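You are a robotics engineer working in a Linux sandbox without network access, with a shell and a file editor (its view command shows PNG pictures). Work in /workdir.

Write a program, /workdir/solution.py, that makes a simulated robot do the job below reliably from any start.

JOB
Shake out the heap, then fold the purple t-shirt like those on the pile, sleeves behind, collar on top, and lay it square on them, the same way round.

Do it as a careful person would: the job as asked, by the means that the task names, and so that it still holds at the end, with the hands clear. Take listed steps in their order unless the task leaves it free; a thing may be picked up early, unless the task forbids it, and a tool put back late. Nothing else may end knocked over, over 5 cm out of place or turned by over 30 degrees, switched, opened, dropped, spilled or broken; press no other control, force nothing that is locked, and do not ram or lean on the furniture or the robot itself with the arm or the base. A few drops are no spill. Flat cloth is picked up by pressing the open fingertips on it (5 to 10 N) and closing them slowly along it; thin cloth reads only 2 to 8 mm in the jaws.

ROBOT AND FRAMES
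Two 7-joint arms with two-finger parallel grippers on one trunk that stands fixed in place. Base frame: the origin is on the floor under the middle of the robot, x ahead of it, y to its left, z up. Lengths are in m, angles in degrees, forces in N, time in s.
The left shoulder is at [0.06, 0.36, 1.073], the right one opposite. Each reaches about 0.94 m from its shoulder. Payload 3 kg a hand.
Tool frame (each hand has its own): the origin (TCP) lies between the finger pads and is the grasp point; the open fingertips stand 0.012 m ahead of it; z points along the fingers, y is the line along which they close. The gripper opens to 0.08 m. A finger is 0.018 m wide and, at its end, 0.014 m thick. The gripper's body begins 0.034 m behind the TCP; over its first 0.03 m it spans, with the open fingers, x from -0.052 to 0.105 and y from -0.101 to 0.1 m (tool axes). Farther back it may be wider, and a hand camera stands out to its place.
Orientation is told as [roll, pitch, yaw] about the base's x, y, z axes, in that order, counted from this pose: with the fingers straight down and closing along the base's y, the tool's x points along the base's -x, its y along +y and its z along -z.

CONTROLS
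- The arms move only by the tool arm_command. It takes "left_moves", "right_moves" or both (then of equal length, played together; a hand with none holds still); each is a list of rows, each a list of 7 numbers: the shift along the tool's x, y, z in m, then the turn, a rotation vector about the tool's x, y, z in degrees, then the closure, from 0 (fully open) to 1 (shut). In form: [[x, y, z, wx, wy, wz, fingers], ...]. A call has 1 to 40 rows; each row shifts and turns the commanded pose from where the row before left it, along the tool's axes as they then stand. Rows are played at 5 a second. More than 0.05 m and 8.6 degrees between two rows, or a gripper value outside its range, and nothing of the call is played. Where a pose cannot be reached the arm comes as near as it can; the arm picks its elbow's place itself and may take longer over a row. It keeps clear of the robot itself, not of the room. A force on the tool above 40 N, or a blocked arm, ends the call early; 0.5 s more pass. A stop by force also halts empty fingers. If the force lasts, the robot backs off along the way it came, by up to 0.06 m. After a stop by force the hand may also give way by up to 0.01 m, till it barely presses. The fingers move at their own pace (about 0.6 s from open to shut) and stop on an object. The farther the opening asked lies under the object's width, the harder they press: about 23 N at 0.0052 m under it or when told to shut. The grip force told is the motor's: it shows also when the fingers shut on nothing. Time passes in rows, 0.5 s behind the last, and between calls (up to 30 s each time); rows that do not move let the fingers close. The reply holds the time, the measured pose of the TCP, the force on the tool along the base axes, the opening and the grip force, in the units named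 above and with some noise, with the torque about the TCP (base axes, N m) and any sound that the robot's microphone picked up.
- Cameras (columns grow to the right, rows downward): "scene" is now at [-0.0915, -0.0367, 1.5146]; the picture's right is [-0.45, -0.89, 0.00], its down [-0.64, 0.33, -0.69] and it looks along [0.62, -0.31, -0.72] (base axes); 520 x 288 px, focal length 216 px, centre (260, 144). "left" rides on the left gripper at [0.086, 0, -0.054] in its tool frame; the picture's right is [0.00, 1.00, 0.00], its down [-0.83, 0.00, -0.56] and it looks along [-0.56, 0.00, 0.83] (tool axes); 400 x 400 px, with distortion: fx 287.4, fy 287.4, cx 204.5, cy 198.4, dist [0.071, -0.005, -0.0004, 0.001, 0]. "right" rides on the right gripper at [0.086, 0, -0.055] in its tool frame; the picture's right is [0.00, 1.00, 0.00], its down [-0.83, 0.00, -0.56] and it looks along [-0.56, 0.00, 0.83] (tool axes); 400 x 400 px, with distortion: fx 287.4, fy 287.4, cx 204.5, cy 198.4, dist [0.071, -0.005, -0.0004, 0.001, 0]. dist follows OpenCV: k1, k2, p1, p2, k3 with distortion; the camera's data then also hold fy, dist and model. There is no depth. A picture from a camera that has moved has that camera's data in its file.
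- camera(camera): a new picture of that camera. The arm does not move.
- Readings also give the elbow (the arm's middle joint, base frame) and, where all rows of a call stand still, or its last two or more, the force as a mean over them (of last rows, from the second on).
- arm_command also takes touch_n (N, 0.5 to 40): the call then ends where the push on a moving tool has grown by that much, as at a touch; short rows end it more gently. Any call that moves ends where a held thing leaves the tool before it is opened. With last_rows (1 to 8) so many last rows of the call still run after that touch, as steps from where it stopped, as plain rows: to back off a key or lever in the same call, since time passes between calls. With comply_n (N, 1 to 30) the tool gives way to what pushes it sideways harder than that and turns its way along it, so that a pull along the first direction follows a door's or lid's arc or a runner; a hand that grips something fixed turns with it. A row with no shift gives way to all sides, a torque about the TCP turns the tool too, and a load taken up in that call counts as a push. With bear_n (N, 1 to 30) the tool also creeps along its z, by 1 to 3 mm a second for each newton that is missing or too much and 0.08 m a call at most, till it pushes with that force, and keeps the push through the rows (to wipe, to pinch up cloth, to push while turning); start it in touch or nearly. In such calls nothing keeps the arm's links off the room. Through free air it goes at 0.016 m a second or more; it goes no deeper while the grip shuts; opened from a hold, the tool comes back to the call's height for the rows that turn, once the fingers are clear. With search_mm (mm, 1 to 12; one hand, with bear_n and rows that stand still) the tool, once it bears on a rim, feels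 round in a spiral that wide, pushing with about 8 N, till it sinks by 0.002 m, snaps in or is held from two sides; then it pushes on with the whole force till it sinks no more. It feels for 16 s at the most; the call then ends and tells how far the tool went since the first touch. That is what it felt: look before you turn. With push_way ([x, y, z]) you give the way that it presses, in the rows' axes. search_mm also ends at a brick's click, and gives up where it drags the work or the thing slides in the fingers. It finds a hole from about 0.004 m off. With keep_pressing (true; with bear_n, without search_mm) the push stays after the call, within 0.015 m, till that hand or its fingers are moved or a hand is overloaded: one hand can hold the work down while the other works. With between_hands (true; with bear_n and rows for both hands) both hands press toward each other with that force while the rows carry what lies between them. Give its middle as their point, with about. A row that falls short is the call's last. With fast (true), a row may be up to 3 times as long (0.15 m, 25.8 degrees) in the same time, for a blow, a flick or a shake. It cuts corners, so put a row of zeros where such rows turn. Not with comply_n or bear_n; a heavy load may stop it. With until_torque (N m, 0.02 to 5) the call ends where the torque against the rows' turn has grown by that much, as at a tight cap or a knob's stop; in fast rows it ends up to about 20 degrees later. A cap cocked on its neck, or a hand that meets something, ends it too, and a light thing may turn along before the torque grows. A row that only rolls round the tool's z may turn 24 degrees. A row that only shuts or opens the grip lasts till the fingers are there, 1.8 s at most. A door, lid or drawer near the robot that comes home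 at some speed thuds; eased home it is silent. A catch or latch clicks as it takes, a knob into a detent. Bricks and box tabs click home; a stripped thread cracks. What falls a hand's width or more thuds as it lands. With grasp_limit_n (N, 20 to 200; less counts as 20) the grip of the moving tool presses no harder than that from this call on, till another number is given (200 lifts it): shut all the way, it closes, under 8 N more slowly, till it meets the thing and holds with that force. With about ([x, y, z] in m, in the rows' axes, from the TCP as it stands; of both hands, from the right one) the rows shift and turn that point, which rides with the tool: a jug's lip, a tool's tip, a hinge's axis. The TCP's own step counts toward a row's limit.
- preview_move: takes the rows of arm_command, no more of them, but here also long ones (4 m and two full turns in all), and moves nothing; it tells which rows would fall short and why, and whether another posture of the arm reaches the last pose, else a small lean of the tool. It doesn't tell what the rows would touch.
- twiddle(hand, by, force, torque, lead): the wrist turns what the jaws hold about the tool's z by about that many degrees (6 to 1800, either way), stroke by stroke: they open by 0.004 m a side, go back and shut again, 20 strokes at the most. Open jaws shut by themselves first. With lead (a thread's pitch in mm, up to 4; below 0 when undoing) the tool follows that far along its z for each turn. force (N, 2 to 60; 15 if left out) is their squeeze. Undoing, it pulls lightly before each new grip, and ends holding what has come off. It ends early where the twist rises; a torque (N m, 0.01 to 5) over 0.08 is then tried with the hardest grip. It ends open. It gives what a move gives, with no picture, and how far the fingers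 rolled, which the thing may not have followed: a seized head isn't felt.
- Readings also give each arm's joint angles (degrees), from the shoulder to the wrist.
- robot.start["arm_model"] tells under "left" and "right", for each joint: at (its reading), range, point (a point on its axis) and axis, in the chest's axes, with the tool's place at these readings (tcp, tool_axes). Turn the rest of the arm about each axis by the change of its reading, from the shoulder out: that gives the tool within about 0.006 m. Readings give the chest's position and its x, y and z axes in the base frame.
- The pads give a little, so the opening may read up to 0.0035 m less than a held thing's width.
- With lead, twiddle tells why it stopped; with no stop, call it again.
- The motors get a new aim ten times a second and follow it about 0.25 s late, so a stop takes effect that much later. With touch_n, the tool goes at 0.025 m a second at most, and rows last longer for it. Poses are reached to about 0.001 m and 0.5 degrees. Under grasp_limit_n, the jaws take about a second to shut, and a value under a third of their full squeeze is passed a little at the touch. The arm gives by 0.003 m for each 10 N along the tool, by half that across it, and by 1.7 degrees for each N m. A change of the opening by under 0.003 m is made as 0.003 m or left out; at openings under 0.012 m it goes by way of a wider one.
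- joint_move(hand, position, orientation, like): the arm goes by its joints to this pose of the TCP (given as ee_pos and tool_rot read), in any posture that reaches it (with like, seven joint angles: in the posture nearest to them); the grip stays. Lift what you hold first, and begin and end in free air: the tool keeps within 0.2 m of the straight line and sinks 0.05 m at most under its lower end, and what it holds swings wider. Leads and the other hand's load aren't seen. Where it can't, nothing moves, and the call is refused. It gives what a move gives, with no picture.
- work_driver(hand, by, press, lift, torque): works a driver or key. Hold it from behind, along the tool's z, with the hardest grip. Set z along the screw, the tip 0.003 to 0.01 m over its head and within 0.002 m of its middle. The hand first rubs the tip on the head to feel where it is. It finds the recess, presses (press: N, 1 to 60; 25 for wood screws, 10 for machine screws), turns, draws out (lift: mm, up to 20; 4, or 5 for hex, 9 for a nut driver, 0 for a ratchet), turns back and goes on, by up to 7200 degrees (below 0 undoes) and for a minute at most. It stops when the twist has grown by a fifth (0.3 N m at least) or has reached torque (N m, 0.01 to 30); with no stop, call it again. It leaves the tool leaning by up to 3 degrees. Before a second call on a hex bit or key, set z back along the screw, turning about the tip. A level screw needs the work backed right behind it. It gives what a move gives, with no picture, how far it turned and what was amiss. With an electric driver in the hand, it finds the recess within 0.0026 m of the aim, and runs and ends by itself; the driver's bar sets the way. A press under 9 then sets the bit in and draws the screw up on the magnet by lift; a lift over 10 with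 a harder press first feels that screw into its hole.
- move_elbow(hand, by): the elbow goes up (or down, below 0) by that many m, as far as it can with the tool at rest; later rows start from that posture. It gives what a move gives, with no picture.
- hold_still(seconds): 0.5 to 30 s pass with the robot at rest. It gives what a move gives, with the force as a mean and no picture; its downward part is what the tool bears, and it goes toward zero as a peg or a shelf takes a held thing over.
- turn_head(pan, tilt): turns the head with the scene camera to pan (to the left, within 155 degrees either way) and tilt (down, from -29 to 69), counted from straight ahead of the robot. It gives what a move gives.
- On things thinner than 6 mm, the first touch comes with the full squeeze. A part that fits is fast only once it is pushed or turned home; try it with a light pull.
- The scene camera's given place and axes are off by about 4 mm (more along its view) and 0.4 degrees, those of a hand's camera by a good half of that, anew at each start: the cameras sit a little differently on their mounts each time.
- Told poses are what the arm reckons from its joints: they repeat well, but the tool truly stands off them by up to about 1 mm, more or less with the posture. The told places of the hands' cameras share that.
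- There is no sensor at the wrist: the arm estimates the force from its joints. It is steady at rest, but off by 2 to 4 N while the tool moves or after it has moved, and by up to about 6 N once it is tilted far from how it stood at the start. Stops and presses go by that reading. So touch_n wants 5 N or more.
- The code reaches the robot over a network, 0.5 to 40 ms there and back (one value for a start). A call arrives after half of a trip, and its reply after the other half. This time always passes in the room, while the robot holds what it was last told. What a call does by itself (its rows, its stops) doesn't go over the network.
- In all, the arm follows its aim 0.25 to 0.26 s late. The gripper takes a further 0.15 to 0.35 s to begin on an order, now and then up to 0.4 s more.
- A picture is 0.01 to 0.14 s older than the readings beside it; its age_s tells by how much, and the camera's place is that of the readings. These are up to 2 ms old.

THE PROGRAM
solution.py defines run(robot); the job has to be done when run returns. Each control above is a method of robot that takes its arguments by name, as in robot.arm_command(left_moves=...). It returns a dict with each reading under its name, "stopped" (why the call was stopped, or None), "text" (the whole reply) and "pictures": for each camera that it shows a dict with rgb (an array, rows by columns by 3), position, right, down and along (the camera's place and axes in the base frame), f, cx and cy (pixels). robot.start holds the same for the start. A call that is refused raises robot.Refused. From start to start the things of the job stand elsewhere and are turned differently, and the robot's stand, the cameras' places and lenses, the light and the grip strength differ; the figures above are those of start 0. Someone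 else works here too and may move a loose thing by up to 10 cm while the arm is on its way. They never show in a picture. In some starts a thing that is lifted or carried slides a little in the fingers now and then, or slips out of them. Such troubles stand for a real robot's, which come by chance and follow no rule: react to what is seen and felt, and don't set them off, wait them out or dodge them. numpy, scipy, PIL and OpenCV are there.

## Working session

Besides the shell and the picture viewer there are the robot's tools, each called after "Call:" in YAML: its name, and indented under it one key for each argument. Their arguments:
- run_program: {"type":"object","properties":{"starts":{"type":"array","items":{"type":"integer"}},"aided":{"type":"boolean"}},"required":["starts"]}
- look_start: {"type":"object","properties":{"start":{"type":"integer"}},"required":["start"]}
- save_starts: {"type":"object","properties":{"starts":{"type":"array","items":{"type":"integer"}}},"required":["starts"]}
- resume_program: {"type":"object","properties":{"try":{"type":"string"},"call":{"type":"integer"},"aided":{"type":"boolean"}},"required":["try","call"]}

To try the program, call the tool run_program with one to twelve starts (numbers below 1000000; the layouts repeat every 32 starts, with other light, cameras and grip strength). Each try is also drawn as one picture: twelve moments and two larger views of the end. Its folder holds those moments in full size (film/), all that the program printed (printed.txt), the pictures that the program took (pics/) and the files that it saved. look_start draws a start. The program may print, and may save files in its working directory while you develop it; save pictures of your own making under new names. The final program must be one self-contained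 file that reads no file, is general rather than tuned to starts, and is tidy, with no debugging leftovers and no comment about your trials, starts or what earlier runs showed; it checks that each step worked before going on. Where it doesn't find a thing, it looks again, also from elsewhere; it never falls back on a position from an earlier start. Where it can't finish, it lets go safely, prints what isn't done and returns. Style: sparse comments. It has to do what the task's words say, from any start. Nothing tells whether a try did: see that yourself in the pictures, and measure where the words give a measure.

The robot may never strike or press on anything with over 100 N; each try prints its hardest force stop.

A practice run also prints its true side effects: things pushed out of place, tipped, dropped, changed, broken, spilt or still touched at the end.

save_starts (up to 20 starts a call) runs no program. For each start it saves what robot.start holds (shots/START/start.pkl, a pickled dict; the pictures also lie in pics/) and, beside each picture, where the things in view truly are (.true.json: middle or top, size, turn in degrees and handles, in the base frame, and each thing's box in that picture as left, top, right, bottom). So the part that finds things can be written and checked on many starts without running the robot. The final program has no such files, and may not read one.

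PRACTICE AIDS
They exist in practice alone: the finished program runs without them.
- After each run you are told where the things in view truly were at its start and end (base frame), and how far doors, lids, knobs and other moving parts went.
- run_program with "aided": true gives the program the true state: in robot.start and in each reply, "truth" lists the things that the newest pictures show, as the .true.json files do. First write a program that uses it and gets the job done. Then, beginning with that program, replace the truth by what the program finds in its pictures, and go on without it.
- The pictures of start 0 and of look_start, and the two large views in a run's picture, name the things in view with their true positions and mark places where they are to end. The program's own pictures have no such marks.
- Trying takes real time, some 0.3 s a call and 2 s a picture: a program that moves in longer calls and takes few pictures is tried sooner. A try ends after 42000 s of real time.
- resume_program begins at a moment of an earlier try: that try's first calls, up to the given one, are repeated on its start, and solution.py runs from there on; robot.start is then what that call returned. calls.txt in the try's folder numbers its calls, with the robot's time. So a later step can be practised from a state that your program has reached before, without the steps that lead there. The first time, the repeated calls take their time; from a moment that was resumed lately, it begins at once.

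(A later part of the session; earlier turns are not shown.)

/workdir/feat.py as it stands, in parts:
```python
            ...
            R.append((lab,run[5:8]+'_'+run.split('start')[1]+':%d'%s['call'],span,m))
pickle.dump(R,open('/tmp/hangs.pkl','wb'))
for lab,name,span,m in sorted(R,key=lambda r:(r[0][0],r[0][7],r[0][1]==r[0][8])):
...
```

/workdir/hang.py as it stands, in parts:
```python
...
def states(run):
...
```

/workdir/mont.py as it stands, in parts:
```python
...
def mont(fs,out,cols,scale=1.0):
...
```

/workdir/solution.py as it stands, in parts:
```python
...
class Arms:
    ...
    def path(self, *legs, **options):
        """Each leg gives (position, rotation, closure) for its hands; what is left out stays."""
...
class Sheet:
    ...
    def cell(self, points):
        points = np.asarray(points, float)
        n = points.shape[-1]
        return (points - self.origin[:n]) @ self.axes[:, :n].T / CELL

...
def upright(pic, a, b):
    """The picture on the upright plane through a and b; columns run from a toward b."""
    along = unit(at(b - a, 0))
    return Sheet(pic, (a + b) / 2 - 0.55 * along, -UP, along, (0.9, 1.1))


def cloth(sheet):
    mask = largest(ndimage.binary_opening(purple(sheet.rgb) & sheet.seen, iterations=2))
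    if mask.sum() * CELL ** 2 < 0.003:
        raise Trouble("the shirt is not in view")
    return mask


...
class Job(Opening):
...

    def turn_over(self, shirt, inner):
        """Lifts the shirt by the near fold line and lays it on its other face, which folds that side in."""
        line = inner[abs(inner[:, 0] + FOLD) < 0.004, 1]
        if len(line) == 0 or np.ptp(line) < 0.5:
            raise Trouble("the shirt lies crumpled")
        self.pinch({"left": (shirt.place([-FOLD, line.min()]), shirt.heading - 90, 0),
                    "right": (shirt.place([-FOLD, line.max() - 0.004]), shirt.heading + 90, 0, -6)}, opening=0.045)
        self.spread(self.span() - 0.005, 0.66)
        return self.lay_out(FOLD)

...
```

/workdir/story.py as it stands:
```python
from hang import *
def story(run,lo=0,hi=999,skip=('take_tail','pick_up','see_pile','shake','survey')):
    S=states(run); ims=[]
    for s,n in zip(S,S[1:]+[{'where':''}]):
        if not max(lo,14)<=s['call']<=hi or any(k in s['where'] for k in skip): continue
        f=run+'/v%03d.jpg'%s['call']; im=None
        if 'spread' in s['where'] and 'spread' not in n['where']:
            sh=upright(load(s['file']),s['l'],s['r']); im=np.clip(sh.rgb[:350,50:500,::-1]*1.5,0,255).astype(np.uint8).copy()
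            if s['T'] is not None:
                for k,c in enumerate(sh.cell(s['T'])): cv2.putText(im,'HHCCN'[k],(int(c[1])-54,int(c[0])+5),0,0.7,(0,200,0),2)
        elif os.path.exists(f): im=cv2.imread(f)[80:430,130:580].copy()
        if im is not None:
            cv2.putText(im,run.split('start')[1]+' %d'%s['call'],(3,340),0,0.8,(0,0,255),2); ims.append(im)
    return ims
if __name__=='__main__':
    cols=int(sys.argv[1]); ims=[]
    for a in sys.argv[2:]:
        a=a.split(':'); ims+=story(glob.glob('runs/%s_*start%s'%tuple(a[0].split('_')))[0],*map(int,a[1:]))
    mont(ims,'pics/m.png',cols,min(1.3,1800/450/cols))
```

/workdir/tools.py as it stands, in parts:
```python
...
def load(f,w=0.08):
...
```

View /workdir/pics/m.png

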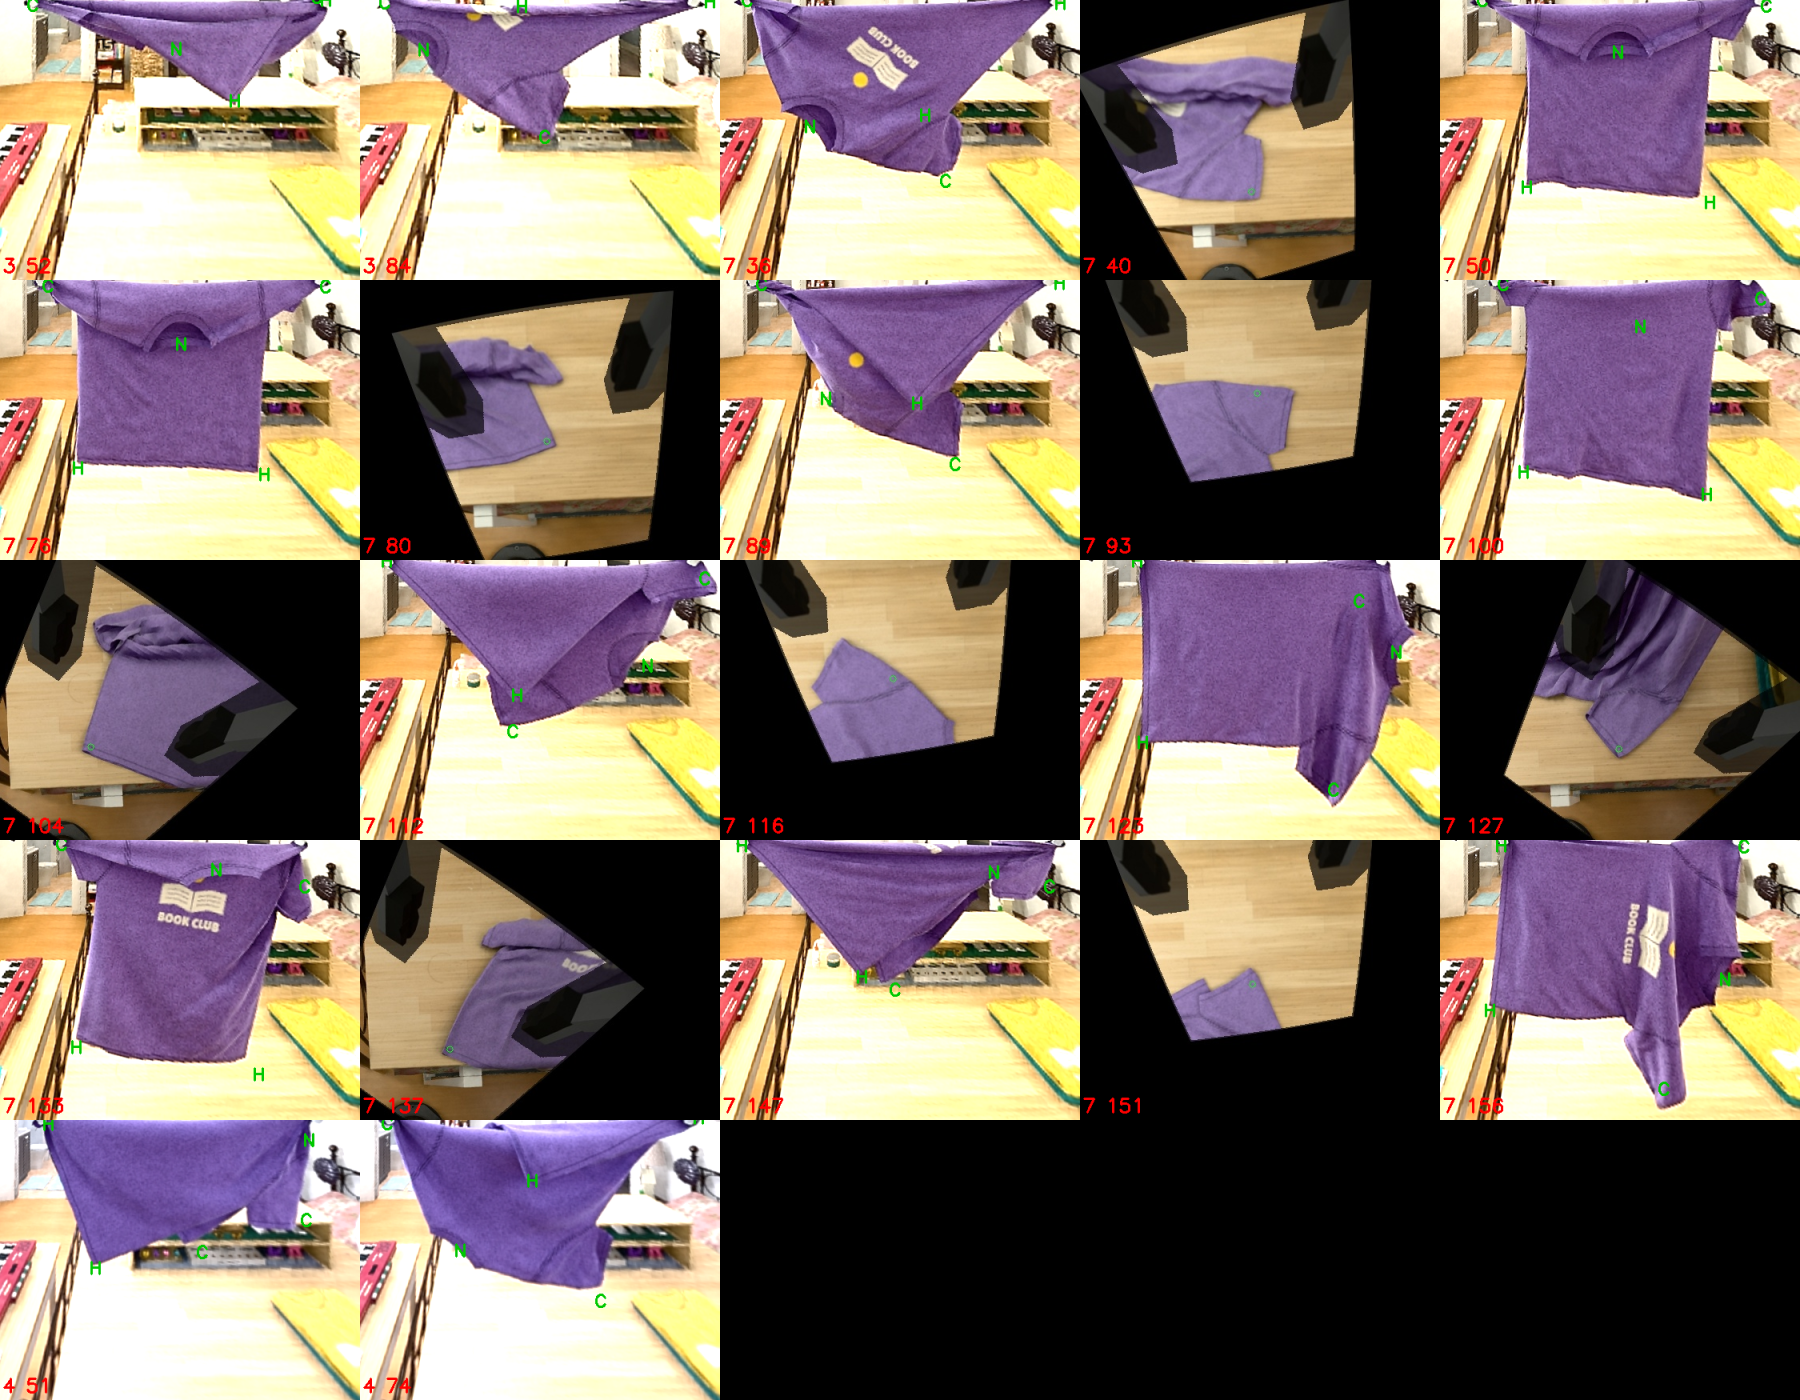

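```bash
cd /workdir && python3 story.py 6 018_6 018_0:0:104 018_4:75:130 && for s in 6 0; do echo == $s; grep -E "^# (length|hang|hold|flat)" runs/018_start$s/trace.txt | cut -c1-150; cat runs/018_start$s/printed.txt; done; ls runs; nproc; free -g
```

```text
== 6
# length 0.386
# length 0.808
# hang 0.6929 -0.3 0.2 0.087 0.45 0.2 0.198 0.066
# hold tangle
# length 0.898
# length 0.458
# length 0.838
# hang 0.7921 0.1 0.412 0.2037 0.348 0.17 0.28 0.116
# hold cuff and far hem
# hang 0.7029 0.154 0.5 0.2361 0.464 0.05 0.462 0.152
# hold cuffs
# hang 0.7944 -0.136 0.434 0.1738 0.248 0.072 0.132 0.084
# hold hem and far cuff
# hang 0.6252 0.262 0.572 0.3064 0.146 0.464 0.458 0.512
# hold hem and shoulder
# flat Frame([0.6827,0.0741],2.0) Frame([0.6344,0.0477],0.8) [0.0037,0.0123,0.0432] [0.2265,0.2227,0.2278,0.232,0.2292,0.2138] 2844
# flat Frame([0.6827,0.0741],2.0) Frame([0.6856,0.0748],-1.0) [0.0042,0.0247,0.0303] [0.1464,0.152,0.1577,0.1633,0.169,0.1767] 0
# flat Frame([0.6827,0.0741],2.0) Frame([0.6768,0.0646],-0.2) [0.0048,0.0232,0.0256] [0.1516,0.154,0.1584,0.1588,0.1672,0.1756] 1731
# flat Frame([0.6827,0.0741],2.0) Frame([0.6767,0.0771],-0.2) [0.0036,0.0229,0.0272] [0.1517,0.154,0.1583,0.1606,0.1648,0.1751] 0
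# flat Frame([0.6827,0.0741],2.0) Frame([0.68,0.0682],-0.2) [0.0038,0.0223,0.0273] [0.1462,0.1446,0.1449,0.1473,0.1556,0.1639] 1614
again: the shirt did not open out
again: the shirt is not in view
again: the shirt would not lie flat
not done: the shirt would not lie flat
== 0
# length 0.454
# length 0.788
# hang 0.7695 0.06 0.408 0.1876 0.308 0.18 0.254 0.12
# hold cuff and far hem
# hang 0.6489 -0.058 0.506 0.2344 0.436 0.08 0.492 0.332
# hold cuffs
# hang 0.8 -0.15 0.428 0.1787 0.3 0.066 0.122 0.128
# hold hem and far cuff
# hang 0.6322 0.248 0.572 0.2876 0.156 0.442 0.446 0.532
# hold hem and shoulder
# flat Frame([0.7179,0.0424],0.2) Frame([0.6824,0.0201],-2.1) [0.0022,0.0101,0.0363] [0.2149,0.218,0.2189,0.2175,0.214,0.21] 0
# flat Frame([0.7179,0.0424],0.2) Frame([0.7319,0.036],-3.6) [0.0031,0.0208,0.0275] [0.1476,0.1521,0.1584,0.163,0.1669,0.1731] 1881
# flat Frame([0.7179,0.0424],0.2) Frame([0.7281,0.0361],-2.7) [0.0021,0.0227,0.0263] [0.1457,0.1483,0.151,0.1557,0.1603,0.1668] 0
002_start1
004_start0
005_start0
005_start1
005_start6
005_start9
006_start9
007_start0
007_start1
007_start10
007_start11
007_start2
007_start3
007_start4
007_start5
007_start6
007_start7
007_start8
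007_start9
008_start0
008_start1
008_start2
008_start4
008_start8
008_start9
009_start2
009_start9
010_start0
010_start1
010_start2
010_start4
010_start8
010_start9
011_start0
011_start1
011_start10
011_start11
011_start2
011_start3
011_start4
011_start5
011_start6
011_start7
011_start8
011_start9
012_start0
012_start1
012_start2
012_start4
012_start5
012_start8
013_start0
013_start4
013_start9
014_start0
014_start2
014_start4
014_start9
015_start4
016_start0
016_start4
016_start7
016_start9
017_start4
017_start9
018_start0
018_start1
018_start3
018_start4
018_start6
018_start7
019_start2
020_start2
021_start2
022_start2
023_start2
2
               total        used        free      shared  buff/cache   available
Mem:               3           0           3           0           0           3
Swap:              0           0           0
```

View /workdir/pics/m.png

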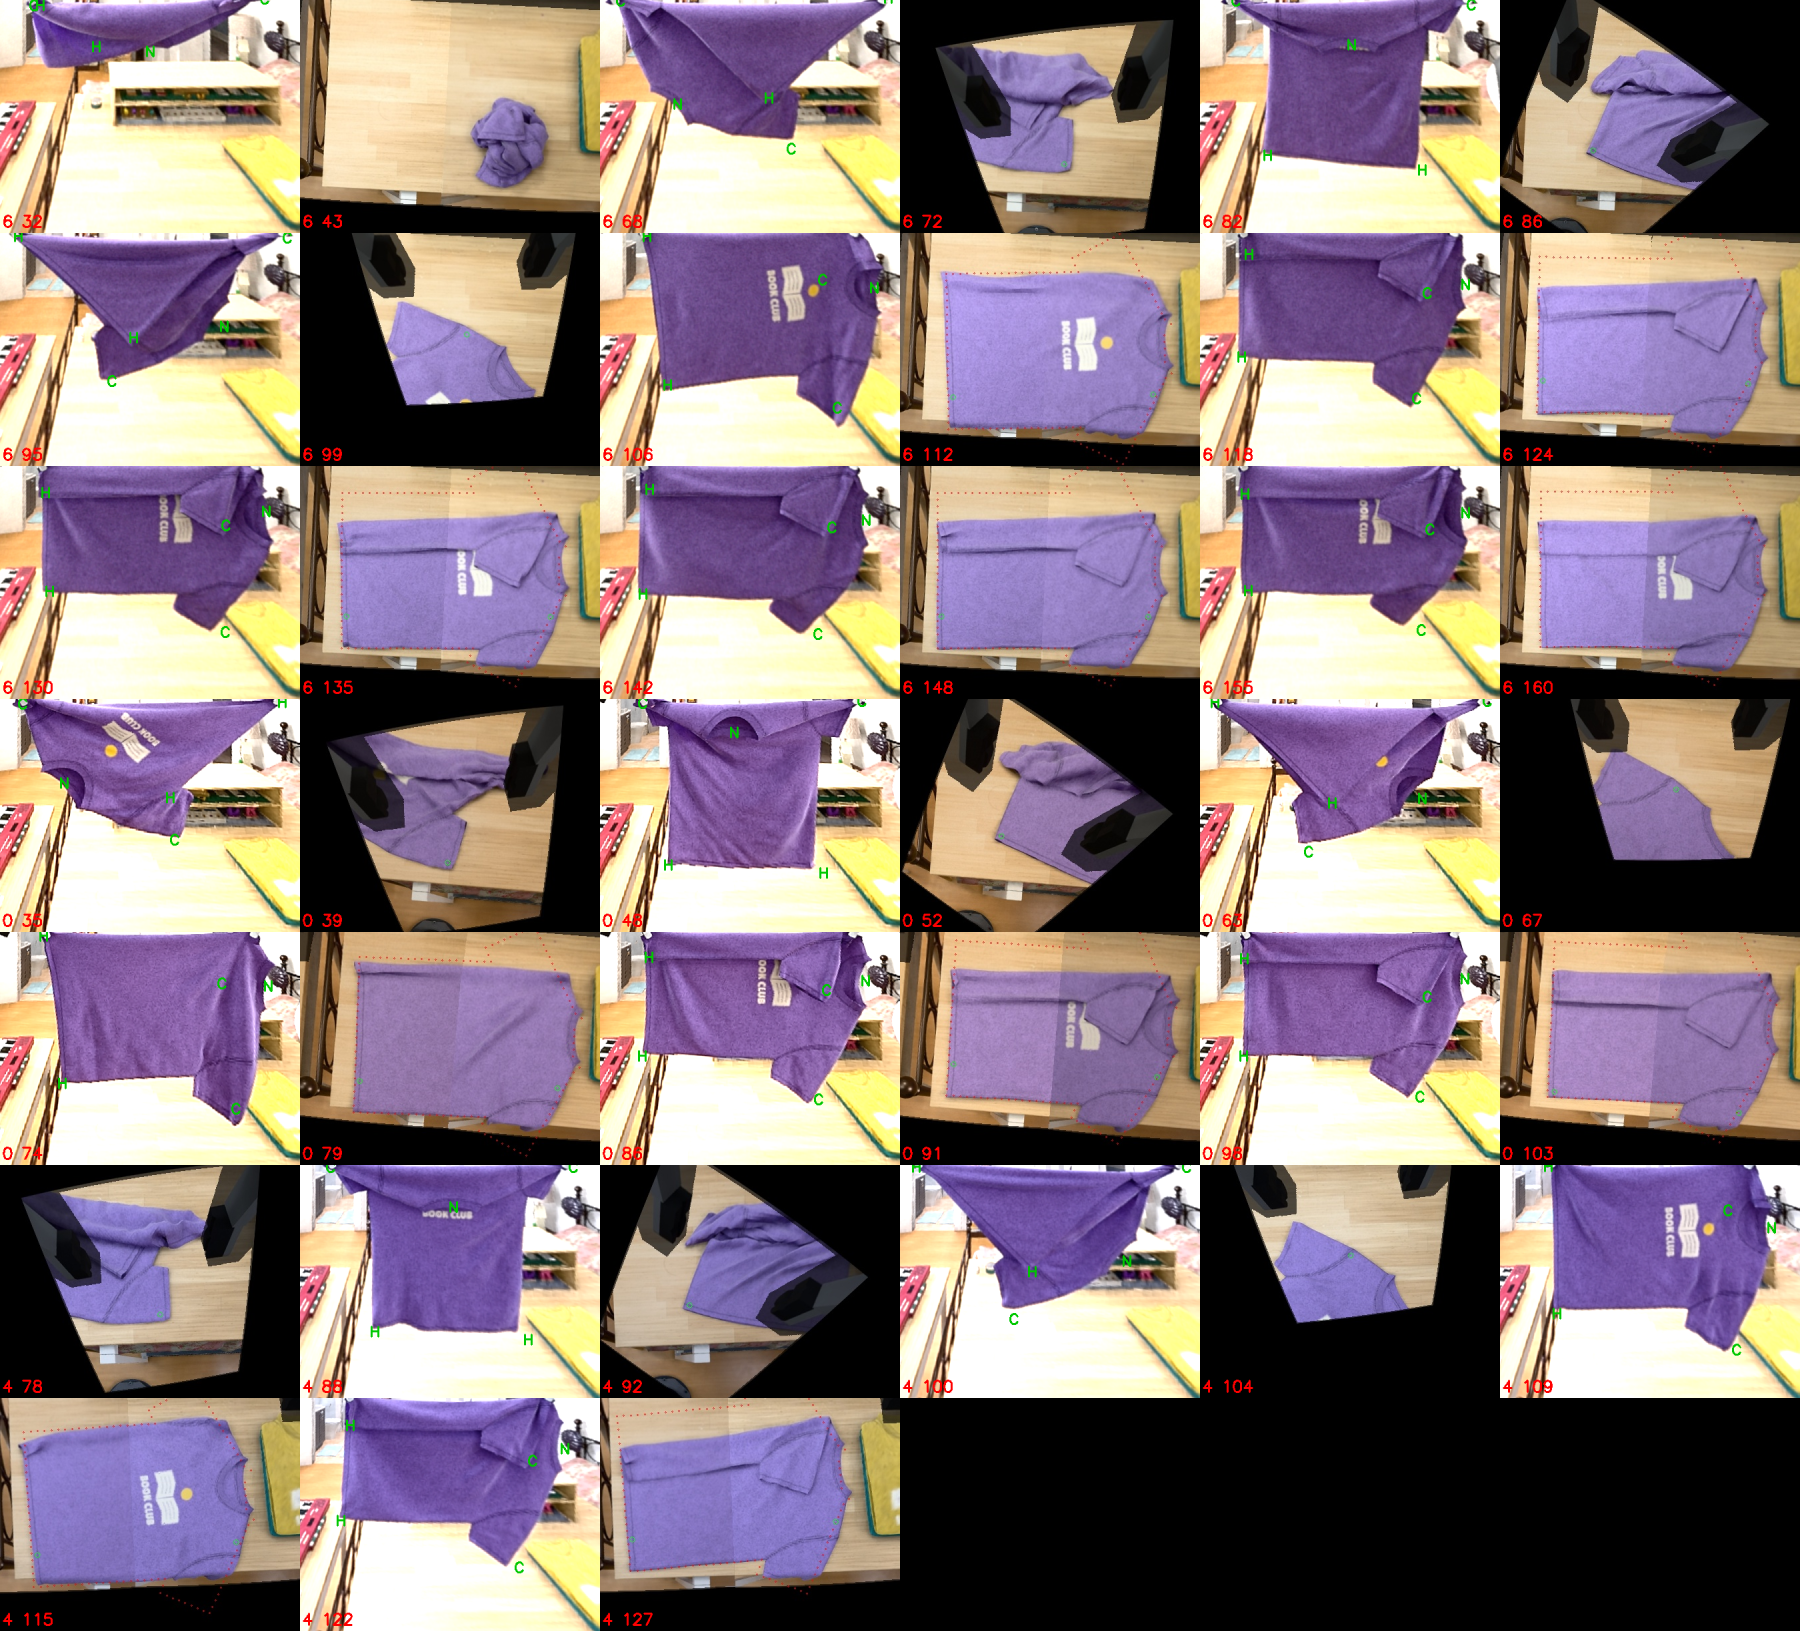

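```bash
cd /workdir && cat hang.py cls.py; cat mock.py; cat mk.sh build.sh ed.py; cat tools.py | head -40
```

```text
from tools import *
import re,os
def states(run):
    L=open(run+'/trace.txt').read().split('\n'); out=[]; P={}
    fs=sorted(glob.glob(run+'/pics/*.png'),key=lambda f:int(os.path.basename(f).split('_')[0]))
    fs=[f for f in fs if not os.path.basename(f).startswith('000')]; k=0; fs=fs[len(fs)-sum(bool(re.match(r'\d+ \S+ look',l)) for l in L):]
    for i,l in enumerate(L):
        if l.startswith('    l ') or l.startswith('    r '): P[l[4]]=np.array(eval(l.split()[1])); P[l[4]+'w']=float(l.split()[6])
        if l.startswith('# survey'): P['top']=float(l.split()[2])
        if re.match(r'\d+ \S+ look',l):
            T=None
            if L[i+1].startswith('    T'): t=L[i+1].split(); T=np.array(eval(t[1])+[eval(t[2])])
            out.append(dict(P,file=fs[k],call=int(l.split()[0]),where=l.split()[2],T=T)); k+=1
    return out
if __name__=='__main__':
    ims=[]
    for run in sys.argv[1:]:
        S=states(run)
        for s,n in zip(S,S[1:]+[{'where':''}]):
            if 'spread' in s['where'] and 'spread' not in n['where']:
                sh=upright(load(s['file']),s['l'],s['r']); im=sh.rgb[:360,40:510,::-1].copy()
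                im=np.clip(im*1.5,0,255).astype(np.uint8)
                if s['T'] is not None:
                    for k,c in enumerate(sh.cell(s['T'])): cv2.putText(im,'HHCCN'[k],(int(c[1])-44,int(c[0])+5),0,0.7,(0,200,0),2)
                cv2.putText(im,s['file'][5:16]+' %d'%s['call'],(3,350),0,0.7,(0,0,255),2); ims.append(im)
        while len(ims)%5 and len(sys.argv)<8: ims.append(ims[0]*0)
    mont(ims,'pics/m.png',5,0.72)
from hang import *
import pickle
def data(runs):
    out=[]
    for run in runs:
        S=states(run)
        for s,n in zip(S,S[1:]+[{'where':''}]):
            if 'spread' in s['where'] and 'spread' not in n['where'] and s['T'] is not None:
                sh=upright(load(s['file']),s['l'],s['r']); lab=''
                for h in 'lr':
                    d=np.linalg.norm(s['T']-s[h],axis=1); k=np.argmin(d); lab+=['H+','H-','C-','C+','N '][k]+'%02d '%(100*d[k])
                out.append((run[5:].replace('_start','/')+':%d'%s['call'],cloth(sh),np.linalg.norm(s['l']-s['r']),lab))
    return out
if __name__=='__main__':
    for name,mask,span,lab in sorted(data(sys.argv[1:]),key=lambda d:(d[3][0],d[3][5],d[3][1]==d[3][6])):
        H=Hang(mask,span); n=H.next_hold()
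        print('%-11s'%name,lab,'span %.2f depth %.2f area %.3f'%(span,np.argwhere(mask)[:,0].max()*CELL,H.mask.sum()*CELL**2),np.round(H.a,2),np.round(H.b,2),'%.2f'%H.share,n and [n[0][0]]+[round(float(x),2) for x in n[1:3]]+list(n[4:]))
import sys,os,glob,json
seed=int(sys.argv[1]); D='/workdir/mock/%d'%seed; os.makedirs(D,exist_ok=True); os.chdir(D)
for f in glob.glob('*.png'): os.remove(f)
exec(open('/workdir/solution.py').read())
rng=np.random.default_rng(seed)
LAY=[((0.47,0.10),-4.75,(0.709,-0.791),-4),((0.449,0.146),2.25,(0.737,-0.573),4),((0.46,0.24),4.5,(0.786,-0.505),10),((0.44,0.09),-4,(0.675,-0.714),-9)][seed%4]
class Mock:
    class Refused(Exception): pass
    def __init__(s):
        s.T=Frame(LAY[0],LAY[1]); s.P=Frame(LAY[2],LAY[3]); s.z=0.745; s.t=0; s.n=0
        h=0.03; g=np.array([(i,j) for i in range(-13,14) for j in range(25)])
        ok=[cv2.pointPolygonTest(PATTERN.astype(np.float32),(float(i*h),float(j*h)),True)>-0.011 for i,j in g]
        g=g[ok]; idx={tuple(k):n for n,k in enumerate(g)}; s.uv=g*h; s.E=[]
        for d in ((1,0),(0,1),(1,1),(1,-1)):
            for par in (0,1):
                e=np.array([(n,idx[(i+d[0],j+d[1])]) for (i,j),n in idx.items() if (i+d[0],j+d[1]) in idx and (i if d[0] else j)%2==par])
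                s.E.append((e[:,0],e[:,1],h*np.hypot(*d),1.0 if 0 in d else 0.0))
        s.Q=np.array([[idx[k] for k in q] for (i,j) in idx for q in ([(i,j),(i+1,j),(i+1,j+1)],[(i,j),(i+1,j+1),(i,j+1)],[(i,j),(i+1,j),(i,j+1)],[(i,j),(i,j+1),(i-1,j+1)]) if all(k in idx for k in q)])
        c=s.uv[s.Q].mean(1); s.pr=(abs(c[:,0])<0.07)&(abs(c[:,1]-0.45)<0.05)
        q=Frame([0,0],rng.uniform(0,360)).place(s.uv-[0,0.35]); s.x=np.c_[q+s.T.place([0.225,0.38]),np.full(len(q),s.z+0.003)]+rng.normal(0,0.001,(len(q),3)); s.v=s.x*0
        s.p={'left':np.array([0.56,0,1.05]),'right':np.array([0.37,-0.45,1.05])}; s.R={k:DOWN.copy() for k in HANDS}; s.c={k:0. for k in HANDS}; s.g={}; s.inf=True
        k=rng.integers(len(q)); p0=s.x[k].copy(); top=at(s.T.place([0.225,0.38]),1.6); keep=s.p['left']
        s.g['left']=(np.array([k]),np.zeros((1,3)))
        for p in np.r_[np.linspace(p0,top,10),[top]*8,np.linspace(top,at(top,0.78),15)]: s.step({'left':(s.x[k].copy(),p,DOWN)})
        if os.environ.get('FLAT'):
            x,y,hd,tx,ty,th,s.z=eval(os.environ['FLAT']); s.T=Frame([tx,ty],th); s.P=Frame([0.7,-0.83],3); uv=s.uv.copy(); uv[:,0]=np.minimum(uv[:,0],0.276-uv[:,0])
            s.x=np.c_[Frame([x,y],hd).place(uv),np.full(len(uv),s.z+0.003)]; s.v=s.x*0
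        s.g={}; s.inf=False; s.step({}); s.t=0; s.start=s.reply()
    def step(s,mv,n=60):
        dt=0.2/n; s.t+=0.2
        for it in range(n):
            x0=s.x; s.v*=1-2.0*dt; s.v[:,2]-=9.8*dt; x=x0+s.v*dt
            for rep in range(4):
              for h,(ids,off) in s.g.items():
                a,b,R=mv.get(h,(s.p[h],s.p[h],s.R[h])); x[ids]=a+(b-a)*(it+1)/n+off@R.T
              for i,j,L,k in s.E:
                d=x[j]-x[i]; l=np.sqrt((d*d).sum(1))+1e-9; e=(l-L)/l*0.5; e=np.where(e>0,e,np.maximum(e,-1)*(0.03*k+0.002)); d*=e[:,None]; x[i]+=d; x[j]-=d
            for F,lo,hi,z in ((s.T,np.array([-9.,-9]) if s.inf else np.zeros(2),np.array([9.,9]),s.z+0.003),(s.P,-np.array([.175,.14]),np.array([.175,.14]),s.z+0.042)):
                if s.inf and F is s.P: continue
                q=F.local(x); m=np.minimum(q-lo,hi-q); side=m.min(1)
                if F is s.P: z=s.z+0.042*np.clip(side/0.02+1,0,1); hit=x[:,2]<z; side=side*0+9; hit&=z>s.z+0.003
                else: hit=(side>0)&(x[:,2]<z)
                pen=z-x[:,2]; w=hit&(side<pen)
                if w.any(): x[w,:2]-=F.axes[m[w].argmin(1)]*side[w,None]
                u=hit&~w; x[u,2]+=pen[u]; d=(x-x0)[u,:2]; l=np.linalg.norm(d,axis=1)+1e-12; x[u,:2]-=d*np.minimum(1,0.5*pen[u]/l)[:,None]
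            s.v=(x-x0)/dt; s.x=x
    def reply(s,**k):
        s.n+=1; r={'time':round(s.t,1),'stopped':None,'text':'','pictures':{}}
        for h in HANDS:
            r.update({h+'_ee_pos':s.p[h].tolist(),h+'_tool_rot':Rot.from_matrix(s.R[h]@DOWN).as_euler('xyz',degrees=True).tolist(),h+'_contact_force':[0,0,0],h+'_width':0.006 if h in s.g else round(0.08*(1-s.c[h]),4),h+'_grip_force':0,h+'_joint angles':[0]*7,h+'_elbow':[0,0,1.4]})
        if seed%2: r['truth']=[]
        return r|k
    def turn_head(s,**k): return s.reply()
    move_elbow=turn_head
    def hold_still(s,seconds):
        for _ in range(int(seconds*5)): s.step({})
        return s.reply()
    def joint_move(s,hand,position,orientation,like=None):
        s.p[hand]=np.array(position); s.R[hand]=rpy(*orientation); return s.reply()
    def arm_command(s,left_moves=None,right_moves=None,fast=False,touch_n=None,bear_n=None,**k):
        M={h:m for h,m in zip(HANDS,(left_moves,right_moves)) if m}; warn=set(); assert not(fast and bear_n)
        n=len(next(iter(M.values()))); assert n<=40 and all(len(m)==n for m in M.values())
        for i in range(n):
            mv={}
            for h,m in M.items():
                r=np.array(m[i]); f=3 if fast else 1; assert np.linalg.norm(r[:3])<=0.05*f and np.linalg.norm(r[3:6])<=8.6*f,r
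                p=s.p[h]+s.R[h]@r[:3]; R=s.R[h]@Rot.from_rotvec(r[3:6],degrees=True).as_matrix()
                if stretch(h,p,R)>0.712: warn.add('%s REACH %.2f'%(h,stretch(h,p,R)))
                if stretch(h,p,R)<0.24: warn.add('%s CLOSE %.2f'%(h,stretch(h,p,R)))
                if abs(wrist_turn(h,p,to_angles(h,p,R)[2]))>150: warn.add(h+' WRIST')
                if p[2]+(PALM@R[2]).min()<s.z+0.003: warn.add(h+' PALM')
                if touch_n and p[2]<s.z+TIP: s.p[h]=at(p,s.z+TIP); return s.reply(stopped='touch')
                if i==0: s.w0=0.08*(1-s.c[h])
                if r[6]>0.95 and s.c[h]<=0.95:
                    q=(s.x-p)@R; d=np.hypot(q[:,0],q[:,1]*0.8); ids=np.where((d<0.022)&(abs(q[:,2])<0.04))[0]
                    if len(ids) and s.w0>0.065: ids=ids[np.linalg.norm(s.uv[ids]-s.uv[ids[0]],axis=1)<0.05]
                    if len(ids): s.g[h]=(ids,q[ids]*[1,0.2,0.3])
                if r[6]<0.8: s.g.pop(h,None)
                q=s.P.local(p)
                if p[2]<s.z+0.03 and r[6]<0.1 and (abs(q)<[0.192,0.157]).all() and (p-s.p[h])[:2]@(s.P.origin-p[:2])>0:
                    a=bearing(R[:,0])-bearing(s.R[h][:,0]); loc=s.P.local(s.p[h]); F=Frame(p,s.P.heading+wrap(a)); s.P=Frame(F.place(-np.clip(loc,[-.191,-.156],[.191,.156])),F.heading)
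                elif bear_n and r[6]<0.1 and (abs(q)<0.1).all(): s.P=Frame(s.P.origin+0.7*(p-s.p[h])[:2],s.P.heading)
                mv[h]=(s.p[h],p,R); s.p[h],s.R[h],s.c[h]=p,R,r[6]
            if np.linalg.norm(s.p['left']-s.p['right'])<0.2: warn.add('HANDS NEAR')
            if s.g or abs(s.v).max()>0.05: s.step(mv)
            else: s.t+=0.2
        for _ in range(2): s.step({})
        s.t+=0.1
        if warn: print(s.n,sorted(warn)[-3:])
        return s.reply(text='\n'.join(sorted(warn)[-3:]))
    def camera(s,camera):
        if camera=='scene':
            al=np.r_[way(-12)*np.cos(.49),-np.sin(.49)]; ri=at(way(-102),0); pic=dict(position=np.array([-0.09,-0.015,1.53]),right=ri,down=np.cross(al,ri),along=al,f=216.,cx=260.,cy=144.); size=(288,520,3)
        else:
            R=s.R[camera]; pic=dict(position=s.p[camera]+R@[0.086,0,-0.054],right=R[:,1],down=R@[-0.8264,0,-0.5632],along=R@[-0.5632,0,0.8264],f=287.,cx=200.,cy=200.); size=(400,400,3)
        im=np.full(size,(90,60,40),np.uint8); uv=np.indices(size[:2]).reshape(2,-1).T[:,::-1]
        down=rays(pic,uv)[:,2]<0
        q=s.T.local(on_plane(pic,uv,UP*s.z)); im.reshape(-1,3)[down&(q>0).all(1)&(q<[0.75,1.5]).all(1)]=(220,190,140)
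        q=s.P.local(on_plane(pic,uv,UP*(s.z+0.038))); im.reshape(-1,3)[down&(abs(q)<[.173,.138]).all(1)]=(195,170,50)
        X=s.x[s.Q]; d=X.mean(1)-pic['position']; front=(np.cross(X[:,1]-X[:,0],X[:,2]-X[:,0])*d).sum(1)<0; P=project(pic,X)
        for k in np.argsort(-np.linalg.norm(d,axis=1)):
            if ((X[k]-pic['position'])@pic['along']).min()>0.02: cv2.fillConvexPoly(im,(P[k]*16).astype(np.int32),(230,230,230) if front[k] and s.pr[k] and X[k,0,2]>0.85 else (130,100,190) if front[k] else (110,80,170),shift=4)
        pic['rgb']=im; cv2.imwrite('%03d_%s.png'%(s.n,camera),im[...,::-1])
        return s.reply(pictures={camera:pic})
m=Mock(); run(m); print('end',m.t,_f(m.P),LAY[2:],_f(m.P.local(m.x).min(0)),_f(m.P.local(m.x).max(0)))
cd /workdir; for s in "$@"; do python3 mock.py $s > /tmp/m$s 2>&1 & done; wait; for s in "$@"; do echo == $s; tail -n 25 /tmp/m$s; grep -h '^#' mock/$s/trace.txt | grep 'packet\|handy\|plan' | cut -c1-150; done
#!/bin/bash
cd /workdir
if [ "$1" = final ]; then cat dev/base.py dev/vis.py dev/shirt.py dev/pile.py dev/job.py | grep -v '#D$' > solution.py
else cat dev/base.py dev/vis.py dev/shirt.py dev/pile.py dev/job.py dev/dbg.py $1 > solution.py; fi
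python3 -m py_compile solution.py
def swap(file, start, end, text):
    s=open(file).read(); a=s.index(start); b=s.index(end,a+1) if end else len(s)
    open(file,'w').write(s[:a]+text+s[b:])
def sub(file, old, new):
    s=open(file).read(); assert s.count(old)>=1,(old,s.count(old)); open(file,'w').write(s.replace(old,new))
J,B,V,S='dev/job.py','dev/base.py','dev/vis.py','dev/shirt.py'
import json,glob,sys,numpy as np,cv2
from mont import mont
exec(open('/workdir/dev/base.py').read())
exec(open('/workdir/dev/vis.py').read())
def load(f,w=0.08):
    f=f.replace('.png','')
    p=json.load(open(f+'.json'))
    for k in ('position','right','down','along','dist'):
        if k in p: p[k]=np.array(p[k],float)
    p['rgb']=cv2.imread(f+'.png')[...,::-1].copy()
    if 'dist' in p:
        y=p['right'];z=-0.5632*p['down']+0.8264*p['along'];x=np.cross(y,z);R=np.column_stack([x,y,z])
        p['tcp']=p['position']-R@[0.086,0,-0.054]
        p['fingers']=finger_corners(p['tcp'],R,w)
    return p
def wall(p,x,y0=0.45,y1=-0.65,z0=1.6,z1=0.7,res=0.002):
    Z,Y=np.meshgrid(np.arange(z0,z1,-res),np.arange(y0,y1,-res),indexing='ij')
    uv=project(p,np.stack([Z*0+x,Y,Z],-1)).astype(np.float32)
    return cv2.remap(p['rgb'][...,::-1],uv[...,0],uv[...,1],cv2.INTER_CUBIC)
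def top(p,z,x0=1.1,x1=0.3,y0=0.3,y1=-0.95,res=0.002,grid=True):
    X,Y=np.meshgrid(np.arange(x0,x1,-res),np.arange(y0,y1,-res),indexing='ij')
    uv=project(p,np.stack([X,Y,X*0+z],-1)).astype(np.float32)
    im=cv2.remap(p['rgb'][...,::-1],uv[...,0],uv[...,1],cv2.INTER_CUBIC)
    if grid:
        for x in np.arange(0,1.3,0.1):
            for y in np.arange(-1.2,0.5,0.1):
                cv2.circle(im,(int(round((y0-y)/res)),int(round((x0-x)/res))),2 if abs(y)<1e-6 or abs(x-0.5)<1e-6 else 1,(0,0,255),-1)
    return im
exec(open('/workdir/dev/shirt.py').read())
```

```bash
cd /workdir && cat > cls.py <<'EOF'
from hang import *
import pickle
def data(runs):
    out=[]
    for run in runs:
        if not os.path.exists(run+'/trace.txt'): continue
        try: S=states(run)
        except Exception as e: print(run,e); continue
        for s,n in zip(S,S[1:]+[{'where':''}]):
            if 'spread' in s['where'] and 'spread' not in n['where'] and s['T'] is not None and 'turn_over' not in s['where']:
                sh=upright(load(s['file']),s['l'],s['r']); lab=''
                for h in 'lr':
                    d=np.linalg.norm(s['T']-s[h],axis=1); k=np.argmin(d); lab+=['H+','H-','C-','C+','N '][k]+'%02d '%(100*d[k])
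                try: out.append((run[5:].replace('_start','/')+':%d'%s['call'],cloth(sh),np.linalg.norm(s['l']-s['r']),lab,sh.rgb,sh.cell(s['T']),s['where']))
                except Trouble: pass
    return out
if __name__=='__main__':
    D=data(sorted(glob.glob('runs/0*')))
    D.sort(key=lambda d:(d[3][0],d[3][5],d[3][1]==d[3][6]))
    pickle.dump(D,open('/tmp/hangs.pkl','wb')); print(len(D))
EOF
python3 cls.py; grep -n "class Hang" -A60 runs/012_start2/solution.py | head -90
```

```text
112
389:class Hang:
390-    """What the outline tells of a shirt that hangs taut between the hands."""
391-
392-    def __init__(self, mask, span):
393-        self.mask, self.span = ndimage.binary_fill_holes(mask), span
394-        self.a, self.b, self.share = find_hold(self.mask, min(span, 0.78))
395-        self.points = np.argwhere(self.mask)[:, ::-1] * CELL - [0.55, 0]
396-
397-    def corner(self, hand, sideways, onward=0.0):
398-        outward = unit([sideways, 1])
399-        along, depth = self.points[np.argmax(self.points @ outward)]
400-        return hand, along, depth, sideways, onward
401-
402-    def tangled(self):
403-        return self.share < 0.66 or self.mask.sum() * CELL ** 2 < 0.165
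404-
405-    def next_hold(self):
406-        """The hand to move, where its corner hangs and points, and how far right of it to pinch the edge."""
407-        hem_left, hem_right, across = self.a[1] < 0.1, self.b[1] < 0.1, self.b[0] < -0.17
408-        if hem_left and hem_right or self.span < 0.48 and self.points[:, 1].max() > 0.59:
409-            return self.corner("right", 0.3)
410-        if self.tangled():
411-            return self.corner("right", 0)
412-        if hem_left and across:
413-            return self.corner("right", -0.7, 0.22)
414-        if hem_left:
415-            return self.corner("right", 0)
416-        if hem_right:
417-            return self.corner("right", 0.4 if self.span > 0.65 else 0)
418-        return self.corner("left", -0.8)
419-
420-
421-def fit_pattern(sheet, mask, guess, rim):
422-    """The frame near guess that puts these pattern points on the outline, and each one's distance outside it."""
423-    outside = (ndimage.distance_transform_edt(~mask) - ndimage.distance_transform_edt(mask)) * CELL
424-
425-    def frame(v):
426-        return Frame(guess.origin + v[:2], guess.heading + 100 * v[2])
427-
428-    def misses(v):
429-        return sheet.sample(outside, frame(v).place(rim))
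430-
431-    fits = [optimize.least_squares(misses, v, loss="cauchy", f_scale=0.005, diff_step=None, max_nfev=30)
432-            for v in ([0, 0, 0], [0.04, 0, 0], [0, 0.04, 0], [0, -0.04, 0])]
433-    best = min(fits, key=lambda fit: fit.cost)
434-    return frame(best.x), best.fun
435-
436-
437-def pushed(pile, arcs):
438-    """Where the pile lies after these pushes, each (direction from its heading, length, degrees of turn a metre)."""
439-    for direction, length, bend in arcs:
440-        turn = length * bend
441-        pile = Frame(pile.origin + length * np.sinc(turn / 360) * way(pile.heading + direction + turn / 2), pile.heading + turn)
442-    return pile
443-
444-
445-def offset(pile, goal):
446-    return at(pile.origin - goal.origin, 0.003 * wrap(pile.heading - goal.heading))
447-
448-
449-def plan_pushes(pile, goal, directions):
```

```bash
cd /workdir && cat > show.py <<'EOF'
from hang import *
import pickle
D=pickle.load(open('/tmp/hangs.pkl','rb'))
ims=[]
for i,(name,mask,span,lab,rgb,T,where) in enumerate(D):
    im=np.full((380,440,3),255,np.uint8); m=mask[:380,55:495]
    im[m]=np.clip(rgb[:380,55:495,::-1]*1.5,0,255).astype(np.uint8)[m]
    for k,c in enumerate(T): cv2.putText(im,'HHCCN'[k],(int(c[1])-62,int(c[0])+12),0,1.0,(0,170,0),3)
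    cv2.putText(im,'%d %.2f %s'%(i,span,where.split('<')[2][:8]),(3,370),0,1.1,(0,0,255),2); im[:,-2:]=0; ims.append(im)
mont(ims,'pics/m.png',12,0.37)
EOF
python3 show.py
```

```text
(no output)
```

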